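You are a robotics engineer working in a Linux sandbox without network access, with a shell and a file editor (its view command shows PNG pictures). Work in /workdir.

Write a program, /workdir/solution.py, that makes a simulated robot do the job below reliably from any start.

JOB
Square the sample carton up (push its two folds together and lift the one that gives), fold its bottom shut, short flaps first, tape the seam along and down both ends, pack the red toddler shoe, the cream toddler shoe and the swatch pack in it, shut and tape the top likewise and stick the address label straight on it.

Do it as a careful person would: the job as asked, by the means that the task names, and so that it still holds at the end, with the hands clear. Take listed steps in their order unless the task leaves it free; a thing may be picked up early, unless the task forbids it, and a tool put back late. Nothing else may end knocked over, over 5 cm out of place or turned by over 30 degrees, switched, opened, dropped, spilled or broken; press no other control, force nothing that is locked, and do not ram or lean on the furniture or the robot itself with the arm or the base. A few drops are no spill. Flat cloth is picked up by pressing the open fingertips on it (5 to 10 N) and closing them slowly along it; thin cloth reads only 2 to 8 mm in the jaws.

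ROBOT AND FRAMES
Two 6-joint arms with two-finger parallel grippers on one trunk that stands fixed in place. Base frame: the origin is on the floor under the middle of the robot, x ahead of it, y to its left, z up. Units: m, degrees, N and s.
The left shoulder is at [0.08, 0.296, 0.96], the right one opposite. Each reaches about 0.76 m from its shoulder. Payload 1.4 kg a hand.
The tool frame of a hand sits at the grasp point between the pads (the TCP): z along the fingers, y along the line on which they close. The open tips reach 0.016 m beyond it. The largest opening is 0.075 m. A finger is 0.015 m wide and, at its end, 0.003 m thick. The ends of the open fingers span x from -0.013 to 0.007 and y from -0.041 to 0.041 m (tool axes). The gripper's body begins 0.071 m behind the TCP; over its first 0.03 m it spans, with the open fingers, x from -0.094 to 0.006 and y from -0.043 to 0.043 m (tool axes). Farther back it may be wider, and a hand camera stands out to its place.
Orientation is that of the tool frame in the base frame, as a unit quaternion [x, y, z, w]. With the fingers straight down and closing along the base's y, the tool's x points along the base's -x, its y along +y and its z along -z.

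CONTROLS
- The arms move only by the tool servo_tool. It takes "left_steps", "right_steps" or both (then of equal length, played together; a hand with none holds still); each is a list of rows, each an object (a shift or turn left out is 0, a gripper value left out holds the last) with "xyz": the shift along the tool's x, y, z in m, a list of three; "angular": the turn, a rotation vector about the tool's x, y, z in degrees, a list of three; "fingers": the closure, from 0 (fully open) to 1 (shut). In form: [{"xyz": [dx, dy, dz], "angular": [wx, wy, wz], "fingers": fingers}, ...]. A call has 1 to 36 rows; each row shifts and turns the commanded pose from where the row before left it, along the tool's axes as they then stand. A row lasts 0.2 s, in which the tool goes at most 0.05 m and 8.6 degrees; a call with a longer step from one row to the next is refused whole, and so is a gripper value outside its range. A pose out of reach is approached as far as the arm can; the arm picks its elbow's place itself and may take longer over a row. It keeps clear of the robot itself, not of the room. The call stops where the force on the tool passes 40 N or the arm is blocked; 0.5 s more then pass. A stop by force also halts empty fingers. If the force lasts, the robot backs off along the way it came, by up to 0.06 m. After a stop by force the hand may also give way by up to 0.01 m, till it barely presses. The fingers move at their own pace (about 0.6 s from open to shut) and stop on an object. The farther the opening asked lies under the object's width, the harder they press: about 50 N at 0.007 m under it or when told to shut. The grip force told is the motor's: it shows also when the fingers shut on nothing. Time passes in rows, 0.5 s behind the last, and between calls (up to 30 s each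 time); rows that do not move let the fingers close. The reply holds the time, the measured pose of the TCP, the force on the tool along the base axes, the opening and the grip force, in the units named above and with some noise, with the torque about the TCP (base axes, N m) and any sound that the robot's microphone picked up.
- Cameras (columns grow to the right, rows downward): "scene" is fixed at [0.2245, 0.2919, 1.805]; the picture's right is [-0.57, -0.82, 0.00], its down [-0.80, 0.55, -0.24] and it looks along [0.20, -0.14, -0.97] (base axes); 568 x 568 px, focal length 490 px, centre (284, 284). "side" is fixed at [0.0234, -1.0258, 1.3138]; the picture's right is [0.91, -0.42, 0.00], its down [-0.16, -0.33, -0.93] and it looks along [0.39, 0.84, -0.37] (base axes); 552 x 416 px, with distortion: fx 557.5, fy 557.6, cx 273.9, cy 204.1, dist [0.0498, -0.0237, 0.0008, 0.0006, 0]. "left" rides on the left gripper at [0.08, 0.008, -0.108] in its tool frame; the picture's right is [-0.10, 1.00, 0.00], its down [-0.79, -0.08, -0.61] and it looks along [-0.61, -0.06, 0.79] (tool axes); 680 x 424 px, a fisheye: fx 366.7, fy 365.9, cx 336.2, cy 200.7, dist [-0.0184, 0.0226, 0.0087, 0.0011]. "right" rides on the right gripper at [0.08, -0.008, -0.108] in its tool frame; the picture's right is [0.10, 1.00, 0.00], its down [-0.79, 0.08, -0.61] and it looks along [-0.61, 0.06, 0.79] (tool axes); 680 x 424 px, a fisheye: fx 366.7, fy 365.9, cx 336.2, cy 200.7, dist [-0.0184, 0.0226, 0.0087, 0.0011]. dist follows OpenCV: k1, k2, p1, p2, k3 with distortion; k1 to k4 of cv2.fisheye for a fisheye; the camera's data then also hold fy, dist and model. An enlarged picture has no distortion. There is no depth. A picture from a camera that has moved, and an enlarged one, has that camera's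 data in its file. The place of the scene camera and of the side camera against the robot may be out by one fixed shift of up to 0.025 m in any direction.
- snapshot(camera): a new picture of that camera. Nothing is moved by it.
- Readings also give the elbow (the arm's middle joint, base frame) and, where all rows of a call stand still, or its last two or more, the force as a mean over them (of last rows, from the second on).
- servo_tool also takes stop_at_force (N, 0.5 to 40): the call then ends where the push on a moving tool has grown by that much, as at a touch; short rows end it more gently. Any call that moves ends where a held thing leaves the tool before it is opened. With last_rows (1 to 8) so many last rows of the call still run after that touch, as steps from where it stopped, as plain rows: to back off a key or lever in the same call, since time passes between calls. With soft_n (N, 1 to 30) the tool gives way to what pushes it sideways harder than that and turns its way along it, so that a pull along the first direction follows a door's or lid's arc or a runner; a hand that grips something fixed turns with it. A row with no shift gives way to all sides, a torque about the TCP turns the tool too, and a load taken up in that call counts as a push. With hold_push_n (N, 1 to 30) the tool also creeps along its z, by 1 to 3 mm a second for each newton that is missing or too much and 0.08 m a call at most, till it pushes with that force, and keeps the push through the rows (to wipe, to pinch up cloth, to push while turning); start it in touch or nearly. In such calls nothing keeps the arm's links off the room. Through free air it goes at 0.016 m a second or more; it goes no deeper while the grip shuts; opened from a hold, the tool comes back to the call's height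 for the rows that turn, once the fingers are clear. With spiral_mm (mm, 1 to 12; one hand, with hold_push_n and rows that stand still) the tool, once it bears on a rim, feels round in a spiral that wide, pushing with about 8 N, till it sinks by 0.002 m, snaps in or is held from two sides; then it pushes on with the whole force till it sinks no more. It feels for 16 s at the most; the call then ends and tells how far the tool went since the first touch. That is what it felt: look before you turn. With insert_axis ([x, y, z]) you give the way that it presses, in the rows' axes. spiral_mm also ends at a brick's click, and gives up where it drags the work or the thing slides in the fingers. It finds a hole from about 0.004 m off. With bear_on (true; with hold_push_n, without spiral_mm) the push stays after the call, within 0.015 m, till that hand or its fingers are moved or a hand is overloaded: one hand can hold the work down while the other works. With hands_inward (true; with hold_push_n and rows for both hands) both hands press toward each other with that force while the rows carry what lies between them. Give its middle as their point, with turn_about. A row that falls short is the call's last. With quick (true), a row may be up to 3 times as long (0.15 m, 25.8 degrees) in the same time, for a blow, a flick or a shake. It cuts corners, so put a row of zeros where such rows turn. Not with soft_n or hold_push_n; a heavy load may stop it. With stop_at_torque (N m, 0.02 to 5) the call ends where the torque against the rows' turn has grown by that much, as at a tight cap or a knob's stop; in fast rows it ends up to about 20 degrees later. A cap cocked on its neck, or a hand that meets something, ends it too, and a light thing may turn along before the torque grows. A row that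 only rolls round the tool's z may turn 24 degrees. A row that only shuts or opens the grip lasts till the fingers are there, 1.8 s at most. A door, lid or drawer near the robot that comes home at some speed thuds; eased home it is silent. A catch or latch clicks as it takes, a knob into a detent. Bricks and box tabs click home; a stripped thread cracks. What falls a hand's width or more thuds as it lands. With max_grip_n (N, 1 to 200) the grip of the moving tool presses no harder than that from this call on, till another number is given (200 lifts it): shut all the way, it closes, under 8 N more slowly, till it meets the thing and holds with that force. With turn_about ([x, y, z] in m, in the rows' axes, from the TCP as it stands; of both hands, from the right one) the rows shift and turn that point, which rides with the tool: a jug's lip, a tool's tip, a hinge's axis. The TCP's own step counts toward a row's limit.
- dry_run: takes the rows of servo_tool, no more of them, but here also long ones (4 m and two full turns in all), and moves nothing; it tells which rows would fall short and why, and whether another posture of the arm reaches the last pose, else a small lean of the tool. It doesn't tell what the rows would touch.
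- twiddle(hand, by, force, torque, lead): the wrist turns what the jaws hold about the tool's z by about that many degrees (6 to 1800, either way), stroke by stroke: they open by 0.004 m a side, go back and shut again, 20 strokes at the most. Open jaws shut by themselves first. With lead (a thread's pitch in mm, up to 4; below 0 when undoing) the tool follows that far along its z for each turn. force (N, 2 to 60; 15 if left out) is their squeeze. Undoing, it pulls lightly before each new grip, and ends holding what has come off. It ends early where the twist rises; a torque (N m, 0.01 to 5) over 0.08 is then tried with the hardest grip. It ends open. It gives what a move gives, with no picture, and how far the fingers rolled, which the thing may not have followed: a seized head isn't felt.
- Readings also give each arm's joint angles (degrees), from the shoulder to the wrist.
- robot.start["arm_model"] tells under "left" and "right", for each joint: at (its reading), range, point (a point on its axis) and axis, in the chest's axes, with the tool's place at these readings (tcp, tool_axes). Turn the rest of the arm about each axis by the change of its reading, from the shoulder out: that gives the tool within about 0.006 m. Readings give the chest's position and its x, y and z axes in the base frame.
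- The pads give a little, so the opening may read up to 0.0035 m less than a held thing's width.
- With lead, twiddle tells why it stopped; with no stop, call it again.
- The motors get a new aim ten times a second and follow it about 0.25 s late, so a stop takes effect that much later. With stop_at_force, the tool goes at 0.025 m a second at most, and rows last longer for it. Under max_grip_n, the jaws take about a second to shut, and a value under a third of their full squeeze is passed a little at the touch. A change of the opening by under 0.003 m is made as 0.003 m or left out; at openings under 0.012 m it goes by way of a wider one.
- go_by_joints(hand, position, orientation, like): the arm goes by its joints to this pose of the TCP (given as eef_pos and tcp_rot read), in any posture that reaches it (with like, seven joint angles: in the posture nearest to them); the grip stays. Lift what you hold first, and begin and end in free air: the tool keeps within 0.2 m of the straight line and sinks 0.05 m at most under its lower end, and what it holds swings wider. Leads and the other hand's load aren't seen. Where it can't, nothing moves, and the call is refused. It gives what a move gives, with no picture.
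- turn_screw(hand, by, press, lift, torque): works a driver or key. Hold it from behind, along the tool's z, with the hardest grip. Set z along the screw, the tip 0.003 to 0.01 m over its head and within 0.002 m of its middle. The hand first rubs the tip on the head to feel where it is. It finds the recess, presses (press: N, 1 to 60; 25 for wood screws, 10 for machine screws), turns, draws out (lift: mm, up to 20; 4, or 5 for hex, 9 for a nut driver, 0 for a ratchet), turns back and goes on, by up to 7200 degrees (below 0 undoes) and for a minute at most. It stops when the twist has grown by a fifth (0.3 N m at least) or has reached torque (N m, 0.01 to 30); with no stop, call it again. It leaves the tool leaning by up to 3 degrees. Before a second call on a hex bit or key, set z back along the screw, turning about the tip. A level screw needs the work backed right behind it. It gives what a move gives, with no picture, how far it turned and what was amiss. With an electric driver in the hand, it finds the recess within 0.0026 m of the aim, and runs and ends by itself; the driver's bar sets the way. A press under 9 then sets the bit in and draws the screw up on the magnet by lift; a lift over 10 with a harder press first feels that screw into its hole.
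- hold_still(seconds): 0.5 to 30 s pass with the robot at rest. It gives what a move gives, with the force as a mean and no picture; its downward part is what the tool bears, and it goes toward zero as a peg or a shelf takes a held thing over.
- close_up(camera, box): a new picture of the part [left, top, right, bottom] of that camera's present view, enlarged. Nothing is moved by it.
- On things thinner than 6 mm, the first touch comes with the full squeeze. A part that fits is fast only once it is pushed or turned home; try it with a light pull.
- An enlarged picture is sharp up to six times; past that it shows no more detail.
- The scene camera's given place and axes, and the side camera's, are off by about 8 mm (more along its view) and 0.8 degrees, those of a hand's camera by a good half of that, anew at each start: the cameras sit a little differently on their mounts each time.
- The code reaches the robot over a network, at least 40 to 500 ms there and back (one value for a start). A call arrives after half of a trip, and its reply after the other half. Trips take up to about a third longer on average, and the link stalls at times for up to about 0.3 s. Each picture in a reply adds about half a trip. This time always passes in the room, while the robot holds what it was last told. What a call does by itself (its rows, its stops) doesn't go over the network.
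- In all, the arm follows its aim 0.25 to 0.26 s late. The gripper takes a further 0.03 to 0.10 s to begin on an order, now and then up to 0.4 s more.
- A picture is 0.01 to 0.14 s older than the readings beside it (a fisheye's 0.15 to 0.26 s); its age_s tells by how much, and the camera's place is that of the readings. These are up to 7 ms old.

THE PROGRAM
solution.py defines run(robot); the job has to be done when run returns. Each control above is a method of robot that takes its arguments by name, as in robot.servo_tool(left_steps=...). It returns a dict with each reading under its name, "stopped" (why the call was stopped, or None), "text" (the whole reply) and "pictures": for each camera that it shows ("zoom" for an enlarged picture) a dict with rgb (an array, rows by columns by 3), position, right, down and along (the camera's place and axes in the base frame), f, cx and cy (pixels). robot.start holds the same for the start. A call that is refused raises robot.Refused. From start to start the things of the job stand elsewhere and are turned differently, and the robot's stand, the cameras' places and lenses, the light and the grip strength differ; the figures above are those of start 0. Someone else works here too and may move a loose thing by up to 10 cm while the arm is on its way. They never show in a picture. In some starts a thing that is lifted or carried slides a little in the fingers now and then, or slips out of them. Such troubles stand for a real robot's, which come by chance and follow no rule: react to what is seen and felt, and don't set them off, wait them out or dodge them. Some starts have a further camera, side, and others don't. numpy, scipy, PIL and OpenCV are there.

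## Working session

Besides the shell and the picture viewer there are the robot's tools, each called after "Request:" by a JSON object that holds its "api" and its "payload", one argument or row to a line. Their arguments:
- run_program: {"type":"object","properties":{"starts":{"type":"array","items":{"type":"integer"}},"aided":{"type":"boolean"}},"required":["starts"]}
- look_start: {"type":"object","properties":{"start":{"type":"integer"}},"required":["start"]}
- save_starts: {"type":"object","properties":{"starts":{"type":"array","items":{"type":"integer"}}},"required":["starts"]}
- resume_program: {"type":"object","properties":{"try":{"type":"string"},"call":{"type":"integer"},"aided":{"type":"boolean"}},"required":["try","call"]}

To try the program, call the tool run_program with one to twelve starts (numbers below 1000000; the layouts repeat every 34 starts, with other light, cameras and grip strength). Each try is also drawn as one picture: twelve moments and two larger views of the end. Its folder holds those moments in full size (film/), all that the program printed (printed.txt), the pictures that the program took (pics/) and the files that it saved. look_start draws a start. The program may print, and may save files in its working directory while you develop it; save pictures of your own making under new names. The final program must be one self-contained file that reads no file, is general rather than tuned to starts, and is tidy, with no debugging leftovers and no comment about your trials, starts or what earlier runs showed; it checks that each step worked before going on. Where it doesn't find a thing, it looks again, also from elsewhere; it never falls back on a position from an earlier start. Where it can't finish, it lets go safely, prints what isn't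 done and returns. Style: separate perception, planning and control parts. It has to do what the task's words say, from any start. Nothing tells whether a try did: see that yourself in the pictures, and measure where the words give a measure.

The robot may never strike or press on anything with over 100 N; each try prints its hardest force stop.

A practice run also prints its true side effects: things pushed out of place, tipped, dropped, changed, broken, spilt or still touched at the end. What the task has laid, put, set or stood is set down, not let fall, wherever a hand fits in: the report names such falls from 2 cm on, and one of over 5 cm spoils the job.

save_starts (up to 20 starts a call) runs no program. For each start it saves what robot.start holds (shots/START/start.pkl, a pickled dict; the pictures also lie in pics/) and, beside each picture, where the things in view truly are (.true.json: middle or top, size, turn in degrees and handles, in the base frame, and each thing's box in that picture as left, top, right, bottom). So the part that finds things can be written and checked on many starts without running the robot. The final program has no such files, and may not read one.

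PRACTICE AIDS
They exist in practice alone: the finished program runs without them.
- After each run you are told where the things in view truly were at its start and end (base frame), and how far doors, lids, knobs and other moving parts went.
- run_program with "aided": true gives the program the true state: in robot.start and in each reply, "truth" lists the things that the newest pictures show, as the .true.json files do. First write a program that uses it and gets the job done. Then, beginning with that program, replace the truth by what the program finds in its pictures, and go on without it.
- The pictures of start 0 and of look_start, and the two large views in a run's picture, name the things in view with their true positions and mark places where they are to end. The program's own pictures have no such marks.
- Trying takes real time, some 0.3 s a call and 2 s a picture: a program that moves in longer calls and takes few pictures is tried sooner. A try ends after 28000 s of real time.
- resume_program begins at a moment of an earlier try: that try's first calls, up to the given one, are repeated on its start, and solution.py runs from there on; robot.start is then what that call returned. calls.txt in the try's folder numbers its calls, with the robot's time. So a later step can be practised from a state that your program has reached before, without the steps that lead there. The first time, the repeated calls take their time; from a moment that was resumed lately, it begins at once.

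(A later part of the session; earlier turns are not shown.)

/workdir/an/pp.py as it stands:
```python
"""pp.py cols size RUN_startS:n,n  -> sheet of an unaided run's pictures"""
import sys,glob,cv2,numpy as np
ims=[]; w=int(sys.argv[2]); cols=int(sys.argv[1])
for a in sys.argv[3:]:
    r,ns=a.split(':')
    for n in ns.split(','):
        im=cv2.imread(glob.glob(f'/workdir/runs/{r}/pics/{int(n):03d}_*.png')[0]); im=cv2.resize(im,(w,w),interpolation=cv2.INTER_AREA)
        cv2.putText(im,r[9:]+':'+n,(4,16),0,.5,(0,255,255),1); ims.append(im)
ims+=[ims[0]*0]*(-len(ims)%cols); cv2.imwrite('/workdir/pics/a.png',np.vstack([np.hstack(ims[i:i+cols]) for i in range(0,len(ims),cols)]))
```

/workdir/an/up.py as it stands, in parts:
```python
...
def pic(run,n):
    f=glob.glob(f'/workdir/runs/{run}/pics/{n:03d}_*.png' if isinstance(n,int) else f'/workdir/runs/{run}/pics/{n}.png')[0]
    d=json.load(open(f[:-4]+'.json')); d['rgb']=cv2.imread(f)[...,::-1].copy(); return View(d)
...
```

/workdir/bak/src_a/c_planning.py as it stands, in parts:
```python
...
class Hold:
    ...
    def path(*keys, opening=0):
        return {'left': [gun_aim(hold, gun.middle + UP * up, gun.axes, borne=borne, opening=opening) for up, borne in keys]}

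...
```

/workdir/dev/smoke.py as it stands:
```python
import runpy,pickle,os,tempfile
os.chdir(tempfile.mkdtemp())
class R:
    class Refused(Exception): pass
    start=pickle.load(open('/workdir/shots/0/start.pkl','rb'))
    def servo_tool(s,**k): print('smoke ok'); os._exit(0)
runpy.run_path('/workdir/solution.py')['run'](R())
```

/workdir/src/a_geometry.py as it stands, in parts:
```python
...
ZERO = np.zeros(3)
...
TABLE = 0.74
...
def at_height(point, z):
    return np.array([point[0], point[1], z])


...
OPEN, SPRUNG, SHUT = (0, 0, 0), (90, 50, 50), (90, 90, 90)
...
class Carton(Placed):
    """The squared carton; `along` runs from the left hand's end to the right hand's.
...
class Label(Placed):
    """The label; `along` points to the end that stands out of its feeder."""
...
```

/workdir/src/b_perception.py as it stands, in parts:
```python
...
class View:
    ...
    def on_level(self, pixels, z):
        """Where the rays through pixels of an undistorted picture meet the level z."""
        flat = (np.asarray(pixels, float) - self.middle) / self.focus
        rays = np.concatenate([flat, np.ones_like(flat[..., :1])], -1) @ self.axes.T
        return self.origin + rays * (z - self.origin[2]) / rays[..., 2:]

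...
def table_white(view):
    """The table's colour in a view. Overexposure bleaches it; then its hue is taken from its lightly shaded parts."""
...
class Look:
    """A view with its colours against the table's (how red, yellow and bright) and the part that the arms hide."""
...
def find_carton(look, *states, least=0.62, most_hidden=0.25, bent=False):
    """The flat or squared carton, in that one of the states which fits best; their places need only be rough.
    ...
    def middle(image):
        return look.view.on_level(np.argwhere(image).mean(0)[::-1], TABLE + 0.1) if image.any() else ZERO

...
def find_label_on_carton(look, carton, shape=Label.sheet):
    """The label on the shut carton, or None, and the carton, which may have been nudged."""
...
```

```bash
cd /workdir && cat an/up.py an/un.py; sed -n '/^class Carton/,/^class Gun/p' src/a_geometry.py; sed -n '/^class Label/,/^class /p' src/a_geometry.py; cat an/lab2.py
```

```text
"""looks from an unaided run's pics"""
from pl import *
import json,glob,cv2
def pic(run,n):
    f=glob.glob(f'/workdir/runs/{run}/pics/{n:03d}_*.png' if isinstance(n,int) else f'/workdir/runs/{run}/pics/{n}.png')[0]
    d=json.load(open(f[:-4]+'.json')); d['rgb']=cv2.imread(f)[...,::-1].copy(); return View(d)
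def ulook(run,n): return Look(pic(run,n),table_white(pic(run,'000_scene')))
"""looks of an unaided run, with the calibration of a harness run of the same start"""
from pl import *
from ck import *
import glob
def ulook(j,run,n,balls=()):
    f=glob.glob(f'/workdir/runs/{run}/pics/{n:03d}_*.png')[0]; d=json.load(open(f[:-4]+'.json')); d['rgb']=cv2.imread(f)[...,::-1]
    return M.Look(j.eyes._righted(M.View(d)),j.eyes.white,balls)
def draw(look,*cs,size=440):
    im=look.view.rgb[...,::-1].copy()
    for c,col in zip(cs,((0,255,0),(0,0,255),(255,0,0))):
        if c:
            for p in look.view.project(M.edge_points(c.boxes())): cv2.circle(im,tuple(p.round().astype(int).tolist()),1,col,-1)
    return cv2.resize(im,(size,size),interpolation=cv2.INTER_AREA)
def sheet(ims,cols):
    ims=ims+[ims[0]*0]*(-len(ims)%cols); cv2.imwrite('/workdir/pics/a.png',np.vstack([np.hstack(ims[i:i+cols]) for i in range(0,len(ims),cols)]))
class Carton(Placed):
    """The squared carton; `along` runs from the left hand's end to the right hand's.

    `upper` and `lower` hold the angles of the (short, near, far) flaps; while the carton lies, `upper` is its near end.
    """
    upper: tuple = OPEN
    lower: tuple = OPEN
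    lying: bool = False
    shear: float = 0.0

    @property
    def middle(self):
        if self.lying:
            return at_height(self.centre, TABLE + WIDTH / 2 * cos_sin(self.shear)[0] + BOARD)
        return at_height(self.centre, TABLE + HEIGHT / 2 + (FLAP if self.lower == OPEN else BOARD / 2))

    @property
    def balance_point(self):
        """The empty carton's centre of weight, which lies toward its open end."""
        return self.middle + (-self.across if self.lying else UP) * 0.013 * ((self.upper == OPEN) - (self.lower == OPEN))

    @property
    def rim(self):
        """Height of the upper long flaps' creases."""
        return self.middle[2] + HEIGHT / 2

    @property
    def top(self):
        return self.rim + BOARD / 2

    def tipped(self):
        """The carton after a quarter turn in which its near side goes up."""
        if self.lying:
            return replace(self, lying=False)
        return replace(self, lying=True, upper=self.lower, lower=self.upper, shear=0.0)

    def flattened(self):
        """The lying carton as it would be if it fell flat."""
        return FlatCarton(self.spot(WIDTH / 2 * (1 + cos_sin(self.shear)[1]), 0, TABLE), self.heading)

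    def on_flap(self, outward, angle, radius, gap=0.0):
        """A point over an upper flap, given the way that its wall faces, and the direction that folds the flap."""
        short = abs(outward @ self.along) > 0.5
        c, s = cos_sin(angle)
        crease = at_height(self.centre + outward * (LENGTH if short else WIDTH) / 2, self.rim - BOARD * short)
        folding = -UP * s - outward * c
        return crease + (UP * c - outward * s) * radius - folding * gap, folding

    def hollow(self):
        """The room between the walls and the open flaps."""
        return self.block((-LENGTH / 2, LENGTH / 2), (-WIDTH / 2, WIDTH / 2), 0, self.rim + FLAP - TABLE)

    def surround(self):
        """Thick walls round the hollow, which no part of a hand can straddle."""
        hollow = self.hollow()
        return [replace(hollow, centre=hollow.centre + sign * way) for sign in (1, -1) for way in (self.along * LENGTH, self.across * WIDTH)]

    def boxes(self):
        side, tube = (UP, -self.across) if self.lying else (self.across, UP)
        side = turn(tube, self.shear) @ side
        panels = []
        for kind, run, size, offset in ((0, side, WIDTH, self.along * (LENGTH + BOARD) / 2),
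                                        (1, self.along, LENGTH, side * (WIDTH + BOARD) / 2)):
            crease = HEIGHT / 2 - BOARD * (1 - kind)
            for sign in (1, -1):
                wall = self.middle + sign * offset
                inward = np.cross(tube, run) * (sign if kind == 0 else -sign)
                panels.append(Box(wall, np.column_stack([run, tube, inward]), (size / 2, crease, BOARD / 2)))
                for end, angles in ((tube, self.upper), (-tube, self.lower)):
                    c, s = cos_sin(angles[kind * (1 + (sign > 0))])
                    out = end * c + inward * s
                    panels.append(Box(wall + end * crease + out * FLAP / 2, np.column_stack([run, out, inward * c - end * s]),
                                      (size / 2 - 0.003, FLAP / 2, BOARD / 2)))
        return panels


# --- The other things ---

@dataclass(frozen=True)
class Gun(Placed):
class Label(Placed):
    """The label; `along` points to the end that stands out of its feeder."""
    HALF, GRIPPED, SQUEEZE = (0.057, 0.038), (-0.001, 0.002), 200
    FEEDER_HEIGHT = 0.075

    def sheet(self):
        return [Box(self.centre, self.axes, (*self.HALF, 0.0002))]

    def held_sheet(self):
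        """The label while one half lies flat and the other rises to the fingers."""
        half, rising = (self.HALF[0] / 2, self.HALF[1], 0.0002), self.axes @ turn(LEFTWARD, -23)
        return [Box(self.centre - self.along * half[0], self.axes, half), Box(self.centre + rising[:, 0] * half[0], rising, half)]

    def boxes(self):
        return self.sheet() + [self.block((-0.086, 0.034), (-0.06, 0.06), 0, self.FEEDER_HEIGHT)]

"""label angle against the carton in the last pictures of unaided runs"""
from up import *
import sys,os
from multiprocessing import Pool
def one(run):
    if 'labelled' not in open(f'/workdir/runs/{run}/printed.txt').read(): return None
    white=table_white(pic(run,'000_scene')); N=[int(os.path.basename(f).split('_')[0]) for f in glob.glob(f'/workdir/runs/{run}/pics/*_zoom.png')]
    k=None; out=[]
    for n in sorted(N)[::-1][:12]:
        v=pic(run,n); look=Look(v,white)
        if k is None:
            s=Carton(ZERO,-105,SHUT,SHUT); k=find_carton(look,replace(s,centre=at_height(v.on_level(np.array(v.rgb.shape[1::-1])/2,s.middle[2]),TABLE)))
            if not k: return None
        if np.linalg.norm((v.on_level(np.array(v.rgb.shape[1::-1])/2,k.middle[2])-k.centre)[:2])>.12: break
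        l,k=find_label_on_carton(look,k)
        out.append((n,None if not l else (l.heading-k.heading,*((l.centre-k.centre)@k.axes)[:2]*1000,k.heading)))
    return out[::-1]
if __name__=='__main__':
    R=[os.path.basename(d) for r in sys.argv[1:] for d in sorted(glob.glob(f'/workdir/runs/{r}_start*'))]
    for r,o in zip(R,Pool(2).map(one,R)):
        if o: print(r[:3],r[9:],' | '.join('%d %.1f (%.0f,%.0f)'%(n,*x[:3]) for n,x in o if x), 'h %.0f'%o[-1][1][3] if o[-1][1] else '')
```

```bash
cd /workdir && ls runs/112_start237/pics | grep png | tail -14; cd an && python3 lab2.py 112; cd .. ; python3 an/pp.py 3 600 112_start237:625,628,$(ls runs/112_start237/pics | grep zoom.png | awk -F_ '$1>628{print $1+0}' | head -1)
```

```text
544_zoom.png
553_zoom.png
555_zoom.png
570_zoom.png
593_zoom.png
594_zoom.png
596_zoom.png
607_zoom.png
623_zoom.png
625_zoom.png
628_zoom.png
639_zoom.png
645_zoom.png
647_zoom.png
112 230 591 1.2 (3,-50) | 604 1.8 (-2,-40) | 610 1.6 (-2,-39) | 612 1.8 (-2,-40) h -123
112 231 775 0.9 (6,-39) | 778 -0.9 (-3,-36) | 790 2.1 (-1,-40) | 800 1.9 (-1,-40) | 802 2.1 (-1,-40) h -123
112 232 566 1.4 (7,-42) | 569 5.6 (-1,-33) | 580 -0.2 (-1,-36) | 588 -0.4 (-2,-36) | 591 -0.5 (-2,-36) h -109
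112 233 736 -0.1 (-10,-40) | 747 0.1 (-7,-40) | 754 -4.3 (-50,-57) | 756 0.1 (-7,-40) | 758 0.1 (-7,-40) h -124
112 234 589 -0.4 (11,-56) | 592 0.9 (10,-38) | 605 1.9 (1,-45) | 611 2.0 (2,-45) | 613 1.7 (0,-45) h -66
112 235 574 4.4 (7,-34) | 585 -0.4 (9,-37) | 592 -1.0 (10,-38) | 594 -0.4 (9,-37) h -118
112 236 568 2.9 (3,-33) | 580 -1.0 (4,-39) | 587 -0.6 (4,-39) | 589 -1.1 (4,-39) h -126
112 237 625 1.6 (-20,-48) | 628 4.6 (-10,-39) | 639 6.2 (-7,-45) | 645 5.8 (-7,-45) | 647 6.0 (-7,-45) h -95
112 238 636 4.5 (5,-34) | 648 1.4 (5,-37) | 655 1.3 (5,-37) | 657 1.2 (5,-37) | 659 1.5 (5,-37) h -108
112 240 580 1.4 (6,-38) | 592 -0.6 (6,-37) | 598 -0.3 (4,-37) | 600 -0.6 (5,-37) h -106
112 257 604 -4.3 (5,-30) | 607 -0.1 (-32,-38) | 619 -0.3 (-31,-37) | 627 -0.3 (-31,-37) | 629 0.0 (-31,-37) h -125
```

```bash
cd /workdir && sed -n '/^def label_on/,$p' src/c_planning.py; cat runs/112_start237/printed.txt; tail -45 runs/112_start237/calls.txt | cut -c1-200
```

```text
def label_on(carton, along, across=-0.039, turned=0.0):
    return Label(carton.spot(along, across, carton.top + 0.002), carton.heading + turned)


def press_aim(label, hand, pitch, lean, opening, along, up, force=0):
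    return Aim(label.spot(along, 0, label.centre[2] + up), hand_axes(label, hand, pitch, lean, 90), opening, -UP * force, OUTER_CORNER)


def plan_label(carton, bench, bite, movable=False):
    """The right hand pinches `bite` of the label's free end and lays it along the near flap; the left one pins it there.
    A label that is pinched askew twists as it is let go. The result tells where to lay it on a carton so that it ends straight."""
    label = bench.things['label']

    def build(carton, flip, skew, dip, last_dip, along, pitch, lean):
        lay = partial(label_on, along=along, turned=2 * cos_sin(2 * skew)[1] ** 3)
        laid = lay(carton)
        pin = partial(press_aim, laid, 'left', pitch, lean, 0.0, -0.005)

        def pinch(label, dip, back, up, opening=0.0, force=0):
            c, s = cos_sin(dip)
            way = yaw(skew) @ -label.along
            point = label.spot(label.HALF[0] - bite + 0.006 * abs(cos_sin(skew)[1]), 0.026 * cos_sin(skew)[1], label.centre[2] + up)
            return Aim(point - way * back, tool_axes(way * c - UP * s, y=UP * flip), opening, -UP * force, PINCH)

        phases = {'reach': {'right': [pinch(label, dip, 0.028, 0.05, 0.03), pinch(label, dip, 0.03, 0, 0.03)]},
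                  'grasp': {'right': [pinch(label, dip, 0, 0, 0.03)]},
                  'lift': {'right': [pinch(label, dip, 0, up).shifted(label.along * out)
                                     for up, out in ((0.015, 0.01), (0.04, 0.025), (0.11, 0.02))]},
                  'over': {'right': [pinch(laid, dip, 0, 0.1)]},
                  'lay': {'right': [pinch(laid, dip, 0, 0.085), pinch(laid, dip, 0, 0.045), pinch(laid, last_dip, 0, 0.022)]},
                  'touch': {'right': [pinch(laid, last_dip, 0, 0.01), pinch(laid, last_dip, 0, 0.005, force=1.5)]},
                  'near': {'left': [pin(0.06), pin(0.025)]},
                  'pin': {'left': [pin(0), pin(0, 6)]},
                  'go': {'right': [pinch(laid, last_dip, back, up, 0.011) for back, up in ((0, 0.008), (0.035, 0.008), (0.09, 0.05))]},
                  'unpin': {'left': [pin(0), pin(0.04)]}}
        return Stroke(phases, carton.boxes() + label.boxes()[1:], 6, result=lay)

    return cheapest(tune(partial(build, flip=flip), carton, bench, movable, ['label'], skew=skews, dip=(8, 15, 42, 2), last_dip=(20, 30, 42),
                         along=(-0.01, 0, 0.045), pitch=(0, 10, 30), lean=(15, 35, 45))
                    for flip, skews in ((1, (-90, 0, 40)), (1, (-100, -70, -30)), (-1, (-40, 60, 100))))


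def plan_press_label(carton, bench, spot, movable=False):
    """Two fingertips dab the label down from its middle to both ends."""
    def build(carton, hand, lean):
        dab = partial(press_aim, label_on(carton, *spot), hand, 0, lean, 0.04)
        return Stroke({'come': {hand: [dab(0, 0.06), dab(0, 0.025)]},
                       'work': {hand: [dab(along, up, force) for along in (0, -0.022, -0.045, 0.022, 0.045)
                                       for up, force in ((0.015, 0), (0, 0), (0, 8), (0, 8), (0, 0), (0.015, 0))]},
                       'go': {hand: [dab(0.045, 0.06)]}}, carton.boxes(), 6, result=carton)

    return cheapest(tune(partial(build, hand=hand), carton, bench, movable, lean=(10, 30, 48)) for hand in SIDE)
Trying again: the fingers missed the cream shoe.
The carton is packed, taped and labelled.
547 1521.1 s servo_tool
548 1523.0 s servo_tool
549 1529.5 s servo_tool
550 1531.3 s servo_tool
551 1533.0 s servo_tool
552 1533.2 s close_up
553 1540.3 s servo_tool
554 1548.3 s servo_tool
555 1550.5 s servo_tool
556 1552.1 s servo_tool
557 1553.4 s servo_tool
558 1554.6 s servo_tool
559 1556.3 s servo_tool
560 1557.6 s servo_tool
561 1558.9 s servo_tool
562 1560.1 s servo_tool
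563 1561.2 s hold_still
564 1566.6 s servo_tool
565 1574.5 s servo_tool
566 1580.4 s servo_tool
567 1581.7 s servo_tool
568 1581.8 s close_up
569 1585.0 s servo_tool
570 1585.2 s close_up
571 1588.4 s servo_tool
572 1591.7 s servo_tool
573 1591.8 s close_up
574 1593.7 s servo_tool
575 1601.6 s servo_tool
576 1604.7 s servo_tool
577 1606.2 s servo_tool
578 1608.7 s servo_tool
579 1609.8 s servo_tool
580 1614.7 s servo_tool
581 1617.0 s servo_tool
582 1624.1 s servo_tool
583 1624.3 s close_up
584 1631.9 s servo_tool
585 1633.3 s servo_tool
586 1641.2 s servo_tool
587 1646.8 s servo_tool
588 1648.5 s servo_tool
589 1648.7 s close_up
590 1656.2 s servo_tool
591 1656.4 s close_up
```

View /workdir/pics/a.png

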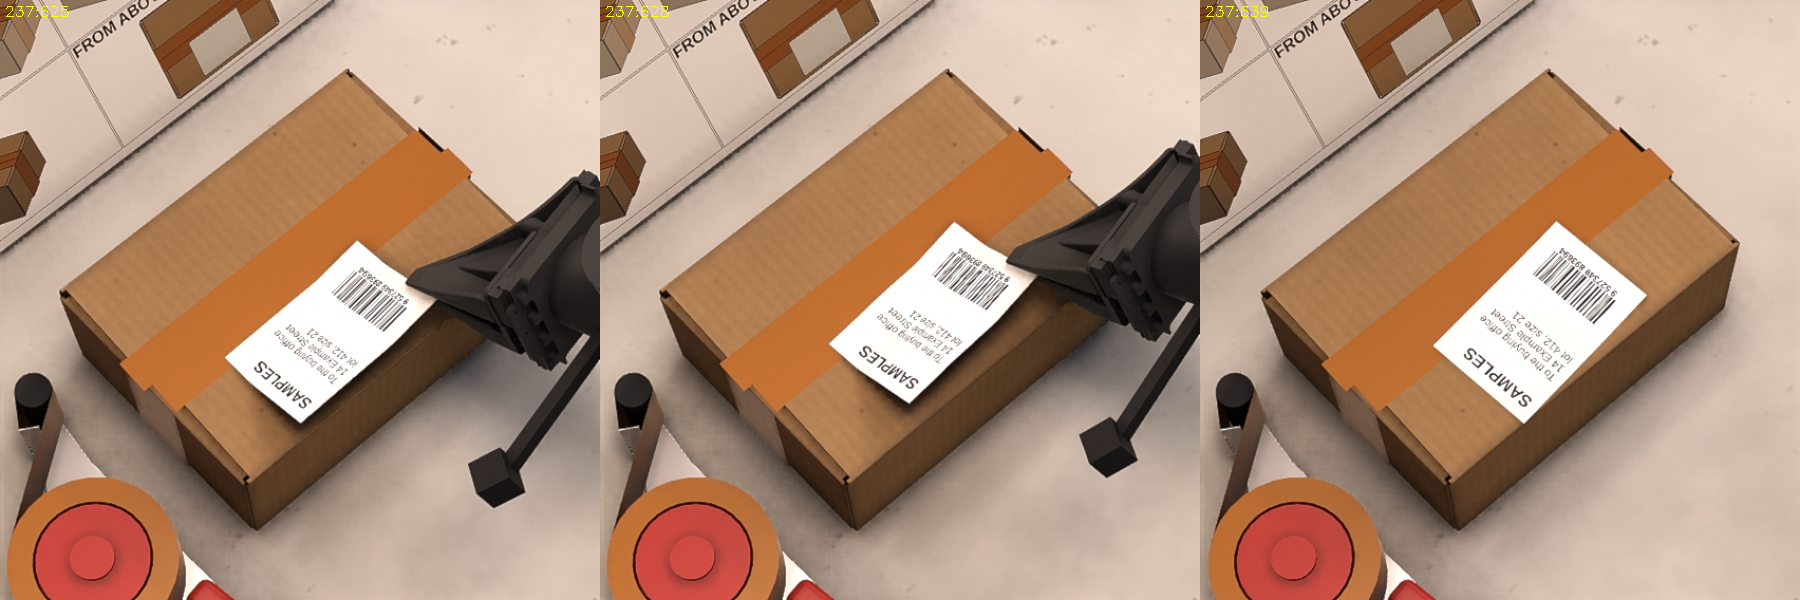

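```bash
cd /workdir/an && cat pl.py | head -30; ls ../runs | awk -F_ '{print $1}' | sort | uniq -c | awk '$1>=10' | tr '\n' ' '; nproc; cat > lab3.py <<'EOF'
"""collect held-label looks and final label of unaided runs"""
from up import *
import sys,os,pickle
from multiprocessing import Pool
def one(run):
    if 'labelled' not in open(f'/workdir/runs/{run}/printed.txt').read(): return None
    N=sorted(int(os.path.basename(f).split('_')[0]) for f in glob.glob(f'/workdir/runs/{run}/pics/*_zoom.png'))
    if len(N)<20: return None
    white=table_white(pic(run,'000_scene'))
    k=None; out=[]
    for n in N[::-1][:14]:
        v=pic(run,n); look=Look(v,white)
        if k is None:
            s=Carton(ZERO,-105,SHUT,SHUT); k=find_carton(look,replace(s,centre=at_height(v.on_level(np.array(v.rgb.shape[1::-1])/2,s.middle[2]),TABLE)))
            if not k: return None
        if np.linalg.norm((v.on_level(np.array(v.rgb.shape[1::-1])/2,k.middle[2])-k.centre)[:2])>.12: break
        l,k2=find_label_on_carton(look,k)
        h,k=find_label_on_carton(look,k,Label.held_sheet)
        out.append((n,l,h,k))
    return out[::-1]
if __name__=='__main__':
    R=[os.path.basename(d) for r in sys.argv[1:] for d in sorted(glob.glob(f'/workdir/runs/{r}_start*'))]
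    D={r:o for r,o in zip(R,Pool(2).map(one,R)) if o}
    pickle.dump(D,open('/tmp/lab3.pkl','wb'))
    f=lambda l,k:'  - ' if not l else '%4.1f'%(l.heading-k.heading)
    for r,o in D.items(): print(r[:3],r[9:],' | '.join('%d %s/%s'%(n,f(l,k),f(h,k)) for n,l,h,k in o[:-2]),'END',f(o[-1][1],o[-1][3]),'h %.0f'%o[-1][3].heading)
EOF
timeout 560 python3 lab3.py 083 086 093 098 110 112
```

```text
import os; os.environ['OMP_NUM_THREADS']=os.environ['OPENBLAS_NUM_THREADS']='1'
from log import *
import json,time
M=src('a','b','c','d','e'); globals().update({k:v for k,v in M.__dict__.items() if k[0]!='_'})
LAY=json.load(open('/workdir/an/layouts.json'))
def layout(s):
    d=LAY[str(s)]; P=lambda C,k,o=0:C(np.array(d[k][0]),d[k][1]+o)
    return P(FlatCarton,'flat'),Bench(tuple(d['edge']),{'gun':P(Gun,'red tape gun'),'label':P(Label,'address label',-90),'red shoe':P(Shoe,'red shoe'),'cream shoe':P(Shoe,'cream shoe'),'swatch pack':P(Swatch,'swatch pack')})
_tune=M.tune
def tune2(build,place,bench,movable=False,but=(),**r):
    last={}
    def b2(p,**v): last.update(v); return build(p,**v)
    s=_tune(b2,place,bench,movable,but,**r); s.values={k:round(float(v),3 if abs(v)<1.01 else 0) for k,v in last.items()}; s.values.update(getattr(build,'keywords',{})); s.bench=bench; s.but=but; return s
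M.tune=tune2
_rep=M.replace
def rep2(o,**k):
    n=_rep(o,**k)
    if hasattr(o,'values'): n.values,n.bench,n.but=o.values,o.bench,o.but
    return n
M.replace=rep2
def explain(s,lim=.6):
    names=[n for n,p in s.phases.items() for i in range(max(len(x) for x in p.values()))]; out=[]; arms=[]
    def add(tag,v):
        if v.max()>lim: out.append('%s@%s %.1f'%(tag,names[v.argmax()],v.max()))
    for h,t in s.tracks().items():
        q,sl=inverse(h,np.array([a.tcp for a in t]),np.array([a.axes for a in t])); b=arm_balls(h,q,[a.opening for a in t]); i=sl.argmin()
        m=np.minimum(q[i]-JOINT_LOW,JOINT_HIGH-q[i]); add(h[0]+':'+('q%d=%d'%(m.argmin()+1,q[i][m.argmin()]) if m.min()<=sl[i]+1e-6 else 'reach'),1-sl/JOINT_MARGIN)
        for n,th in s.bench.things.items():
            if n not in s.but: add(h[0]+':'+n,1-gap_to_boxes(b,th.boxes())/CLEARANCE)
        add(h[0]+':back',1-gap_to_boxes(b,s.bench.boxes()[:1])/CLEARANCE); add(h[0]+':work',1-(gap_to_boxes(b[:,s.bare:],s.work)+s.snug)/CLEARANCE); add(h[0]+':rt',1-gap_to_robot_and_table(b)/CLEARANCE)
     10 051      10 060      11 062      12 064      10 067      12 072      12 075      12 078      12 083      12 086      10 092      12 093      12 097      12 098      12 108      12 110      12 112 2
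083 161 655 -5.4/-6.5 | 659 -2.5/-3.5 | 671 -2.4/-3.5 | 677   - /  -  END -2.5 h -74
083 163 590  6.4/ 2.5 | 593  2.8/-1.0 | 605 -2.6/-6.4 END -2.5 h -116
083 164 577  2.2/-0.9 | 580 -3.5/-0.9 | 592 -2.8/-6.3 | 599   - /  -  END -3.1 h -106
083 165 586  0.7/-0.6 | 599 -0.9/-2.7 | 607 -0.4/-3.9 END -0.8 h -123
083 167 602  3.7/ 0.3 | 605  0.4/-3.1 | 618 -4.5/-7.6 END -4.7 h -118
083 168 566  4.2/ 1.2 | 569  0.6/-3.2 | 581 -1.9/-6.0 | 588 -2.3/-4.7 END -1.9 h -122
083 169 588  2.7/ 0.4 | 591 -1.0/-3.2 | 603  0.2/-3.0 | 611 -0.3/-2.4 END -0.8 h -93
083 170 583  5.4/ 2.4 | 586  0.5/-2.9 | 598 -3.7/-7.0 END -3.8 h -107
083 171 614  2.0/ 3.7 | 625  4.3/ 6.0 END  4.3 h -120
086 162 619  2.5/-0.5 | 622 -0.3/-3.3 | 635 -2.6/-6.0 END -2.5 h -120
086 166 618  0.8/-1.7 | 621 -2.3/-4.3 | 634 -3.0/-5.9 | 642 -3.1/-5.8 END -3.0 h -99
086 172 581  3.6/ 2.4 | 584 -1.8/-2.9 | 597 -0.7/-1.6 | 603   - /  -  END -0.7 h -112
086 173 581  0.5/-1.8 | 593 -0.2/-2.7 | 600   - /  -  END -0.3 h -77
086 174 575  0.4/-0.5 | 588 -0.9/-2.2 | 595 -1.1/-1.8 END -0.9 h -105
086 175 555  5.3/ 2.4 | 558  0.5/-2.8 | 569 -4.2/-7.7 END -4.1 h -117
086 176 590 -0.5/-0.8 | 602  0.5/ 0.6 END  0.5 h -124
086 177 632 -3.0/-1.5 | 635  0.5/ 1.9 | 647  2.2/ 4.1 | 653   - / 3.4 END  2.1 h -111
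086 178 534  8.2/ 6.9 | 537  1.6/-0.3 | 541 -0.1/-2.5 | 552 -1.9/-4.2 | 558 -2.3/-3.7 END -1.8 h -118
086 179 563 11.6/ 9.1 | 566  3.8/ 1.3 | 578  1.6/-0.4 | 585  1.3/-0.4 END  1.6 h -124
086 180 587  8.6/ 6.6 | 591  4.0/ 2.1 | 603  1.5/-0.4 | 609  1.0/-0.5 END  1.5 h -125
086 181 674 -2.5/-3.0 | 677  0.2/-0.3 | 689 -0.4/-1.0 | 696   - /  -  END -0.4 h -106
093 182 647  5.5/ 1.0 | 651  1.2/-3.5 | 661 -4.8/-9.5 END -4.6 h -125
093 184 644  3.0/ 2.0 | 647  0.6/-0.7 | 660 -1.4/-2.6 | 667 -1.8/-2.5 END -1.4 h -108
093 186 585  5.0/ 2.0 | 588  2.9/-0.8 | 600  0.8/-2.6 END  0.7 h -123
093 187 593  1.9/ 0.9 | 596 -0.0/-1.2 | 607 -1.6/-3.5 | 615 -1.9/-3.0 END -1.7 h -115
093 188 624  2.7/ 1.9 | 627  0.2/-1.5 | 638 -0.7/-2.3 | 644 -0.7/-2.2 END -0.6 h -119
093 189 577  4.6/ 2.3 | 580  0.2/-2.1 | 590 -2.3/-5.3 END -2.5 h -122
093 190 583 -7.7/-12.1 | 586  2.9/ 1.5 | 590 -4.9/-6.7 | 602 -4.9/-7.5 END -5.0 h -80
093 192 583  8.7/ 5.7 | 586  4.4/ 0.9 | 598 -1.1/-5.3 END -0.9 h -109
093 193 591  3.8/ 1.1 | 594  1.9/-1.5 | 607 -2.3/-5.2 END -2.2 h -107
098 206 570  0.4/ 1.1 | 581  1.8/ 2.4 END  1.8 h -119
098 207 597  2.9/ 3.8 | 600  2.4/ 1.6 | 613  1.3/ 0.8 | 619   - /  -  END  1.6 h -126
098 209 570  3.6/ 1.8 | 573  0.8/-0.7 | 584 -0.6/-2.3 | 592 -1.1/-2.0 END -0.5 h -115
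098 210 568  3.6/ 1.7 | 571  0.9/-1.3 | 582  0.1/-1.8 | 589 -0.3/-1.0 END -0.1 h -126
098 211 589 -0.6/-0.9 | 602 -0.6/-0.9 | 609   - /  -  END -0.6 h -118
098 212 552  1.1/-0.3 | 564  1.3/-2.4 | 573  1.0/-1.9 END  1.3 h -92
098 213 624  0.9/ 0.2 | 627 -1.8/-2.7 | 639 -0.6/-3.3 | 647 -1.5/-2.7 END -0.6 h -93
098 215 685  5.5/ 1.0 | 688  0.2/-4.6 | 700 -5.6/-9.5 END -5.5 h -107
098 216 570 -1.1/-0.0 | 581  1.3/ 2.9 END  1.2 h -125
098 217 644  0.5/ 0.1 | 647  0.3/-0.4 | 659 -0.0/-0.5 | 666   - /  -  END  0.1 h -110
110 218 596  3.6/ 1.4 | 599  2.2/ 0.1 | 611  0.9/-1.6 END  0.9 h -117
110 219 621 -9.2/-11.9 | 624  1.6/-0.1 | 636  1.0/-2.6 END  1.0 h -119
110 220 600  3.5/ 1.0 | 612  2.1/-1.0 END  1.9 h -123
110 221 607  2.8/-0.4 | 617 -0.2/-4.0 END -0.2 h -114
110 222 596  3.8/ 1.8 | 599  1.9/-0.2 | 610  0.2/-2.2 | 616  0.0/-2.2 END  0.4 h -119
110 223 739 -2.6/-3.8 | 742  1.3/ 0.1 | 754 -2.7/-4.9 | 760 -2.7/-4.2 END -2.6 h -70
110 224 579  1.1/-1.6 | 590  1.2/-1.6 END  1.1 h -81
110 225 591  3.2/ 0.6 | 594  2.5/-0.1 | 607  2.6/-0.6 | 615   - /  -  END  2.5 h -119
110 226 570  4.7/ 4.4 | 573  1.0/ 0.6 | 585 -1.6/-1.8 END -1.6 h -115
110 227 600  1.1/-0.2 | 613  0.7/-1.0 | 619  0.5/-0.5 END  0.9 h -111
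110 228 607  3.3/ 1.1 | 619  0.4/-1.9 END  0.6 h -118
110 229 665 -3.1/ 0.4 | 668  1.0/ 0.5 | 678  2.6/ 2.1 | 687   - /  -  END  2.6 h -125
112 230 591  1.2/ 0.7 | 604  1.8/ 6.2 END  1.8 h -123
112 231 775  0.9/ 1.9 | 778 -0.9/ 0.4 | 790  2.1/ 1.6 | 798   - /  -  END  2.1 h -123
112 232 566  1.4/-1.6 | 569  5.6/ 1.0 | 580 -0.2/-4.2 END -0.5 h -109
112 233 736 -0.1/ 0.7 | 747  0.1/-1.5 | 754 -4.3/-8.2 END  0.1 h -124
112 234 589 -0.4/-1.2 | 592  0.9/ 0.6 | 605  1.9/ 1.0 END  1.7 h -66
112 235 574  4.4/ 0.0 | 585 -0.4/-4.8 END -0.4 h -118
112 236 568  2.9/-0.0 | 580 -1.0/-4.4 END -1.1 h -126
112 237 625  1.6/-2.2 | 628  4.6/ 0.8 | 639  6.2/ 3.3 END  6.0 h -95
112 238 636  4.5/ 1.4 | 648  1.4/-1.2 | 655  1.3/ 0.0 END  1.5 h -108
112 240 580  1.4/ 1.4 | 592 -0.6/-0.6 END -0.6 h -106
112 257 604 -4.3/-3.9 | 607 -0.1/ 0.3 | 619 -0.3/ 0.2 | 625   - /  -  END  0.0 h -125
```

```bash
cd /workdir && cat an/ck.py an/log.py mk.sh; ls dev; ls runs/108_start*/ | head -40; head -c 1500 runs/108_start218/trace.txt 2>/dev/null || ls -d runs/108*
```

```text
from pl import *
import pickle
class _Any:
    def __init__(s,*a,**k): pass
def ck(run,call):
    class U(pickle.Unpickler):
        def persistent_load(s,i): return None if i=='robot' else getattr(M,i,None) or type(i,(_Any,),{})
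    return U(open(f'/workdir/runs/{run}/ck{call}.pkl','rb')).load()[1]
BN=['tip']*2+['fing']*8+['palm']*6+['wr1','wr2','stalk','cam']+['motor','fend','f8','f6','f4','bulge','elb','u1','u2','u3','u4']
def nearest(b,boxes):
    d=np.min([x.distance(b[:,:3])-b[:,3] for x in boxes],0); o={}
    for n,v in zip(BN,d): o[n]=min(o.get(n,999),round(v*1000))
    return {k:v for k,v in o.items() if v<25}
import pickle,cv2,numpy as np,sys
np.set_printoptions(precision=4,suppress=True,linewidth=170)
def load(run):
    L=[]
    with open(f'/workdir/runs/{run}/log.pkl','rb') as f:
        while True:
            try: L.append(pickle.load(f))
            except Exception: break
    return L
def pic(e):
    p=dict(list(e[2]['pictures'].values())[0]); p['rgb']=cv2.imdecode(p['rgb'],1); return p
def names(tr):
    T={}
    for t in tr or []:
        n=t['name']
        if n=='toddler shoe': n='red shoe' if t['size'][2]<0.0445 else 'cream shoe'
        T[n.replace('sample carton ','')]=t
    return T
def sheet(ims,cols,size,out='/workdir/pics/a.png'):
    ims=[cv2.resize(np.ascontiguousarray(i),size,interpolation=cv2.INTER_AREA) for i in ims]; ims+=[ims[0]*0]*(-len(ims)%cols)
    cv2.imwrite(out,np.vstack([np.hstack(ims[i:i+cols]) for i in range(0,len(ims),cols)])[...,::-1])
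def src(*parts):
    import glob,types
    m=types.ModuleType('sol'); sys.modules['sol']=m
    for p in parts:
        f=glob.glob(f'/workdir/src/{p}_*.py')[0]; exec(compile(open(f).read(),f,'exec'),m.__dict__)
    return m
def _hook(t,v,tb):
    import traceback; fs=traceback.extract_tb(tb); print('ERR',t.__name__,v,*['%s:%d'%(f.name,f.lineno) for f in fs[:1]+fs[-3:]],fs[-1].line[:150])
sys.excepthook=_hook
#!/bin/bash
cd /workdir; (cat src/[a-e]_*.py; echo "RES='$RES'.split(); STOP=${STOP:-99}; HELP=${HELP:-1}; SHOTS=${SHOTS:-1}; RETRY=${RETRY:-0}"; cat dev/h.py $EXTRA) > solution.py && python3 -m py_compile solution.py
[ -n "$RES" ] || python3 -u dev/smoke.py
cal.py
cal2.py
e1.py
e10a.py
e11a.py
e2.py
e3.py
e4.py
e5.py
e6.py
e6a.py
e7.py
e7a.py
e8.py
e8a.py
e9a.py
h.py
lib.py
peek.py
pl.py
rec.py
smoke.py
x.py
x1.py
x182.py
x183.py
x198.py
x2.py
x_armmap.py
x_drop.py
x_half.py
x_roll.py
x_rows.py
x_short.py
x_stand.py
x_uneven.py
xlabel.py
runs/108_start156/:
calls.txt
ck0.pkl
ck109.pkl
ck221.pkl
ck239.pkl
ck293.pkl
ck30.pkl
ck320.pkl
ck349.pkl
ck382.pkl
ck390.pkl
ck412.pkl
ck50.pkl
ck540.pkl
ck590.pkl
ck64.pkl
ck93.pkl
film
film.png
log.pkl
pics
printed.txt
see.pkl
solution.py
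trace.txt

runs/108_start158/:
calls.txt
ck0.pkl
ck103.pkl
ck219.pkl
ck237.pkl
ck271.pkl
ck296.pkl
ck30.pkl
ck324.pkl
ck354.pkl
ck362.pkl
ck386.pkl
runs/108_start156
runs/108_start158
runs/108_start182
runs/108_start198
runs/108_start200
runs/108_start204
runs/108_start208
runs/108_start209
runs/108_start213
runs/108_start214
runs/108_start215
runs/108_start217
```

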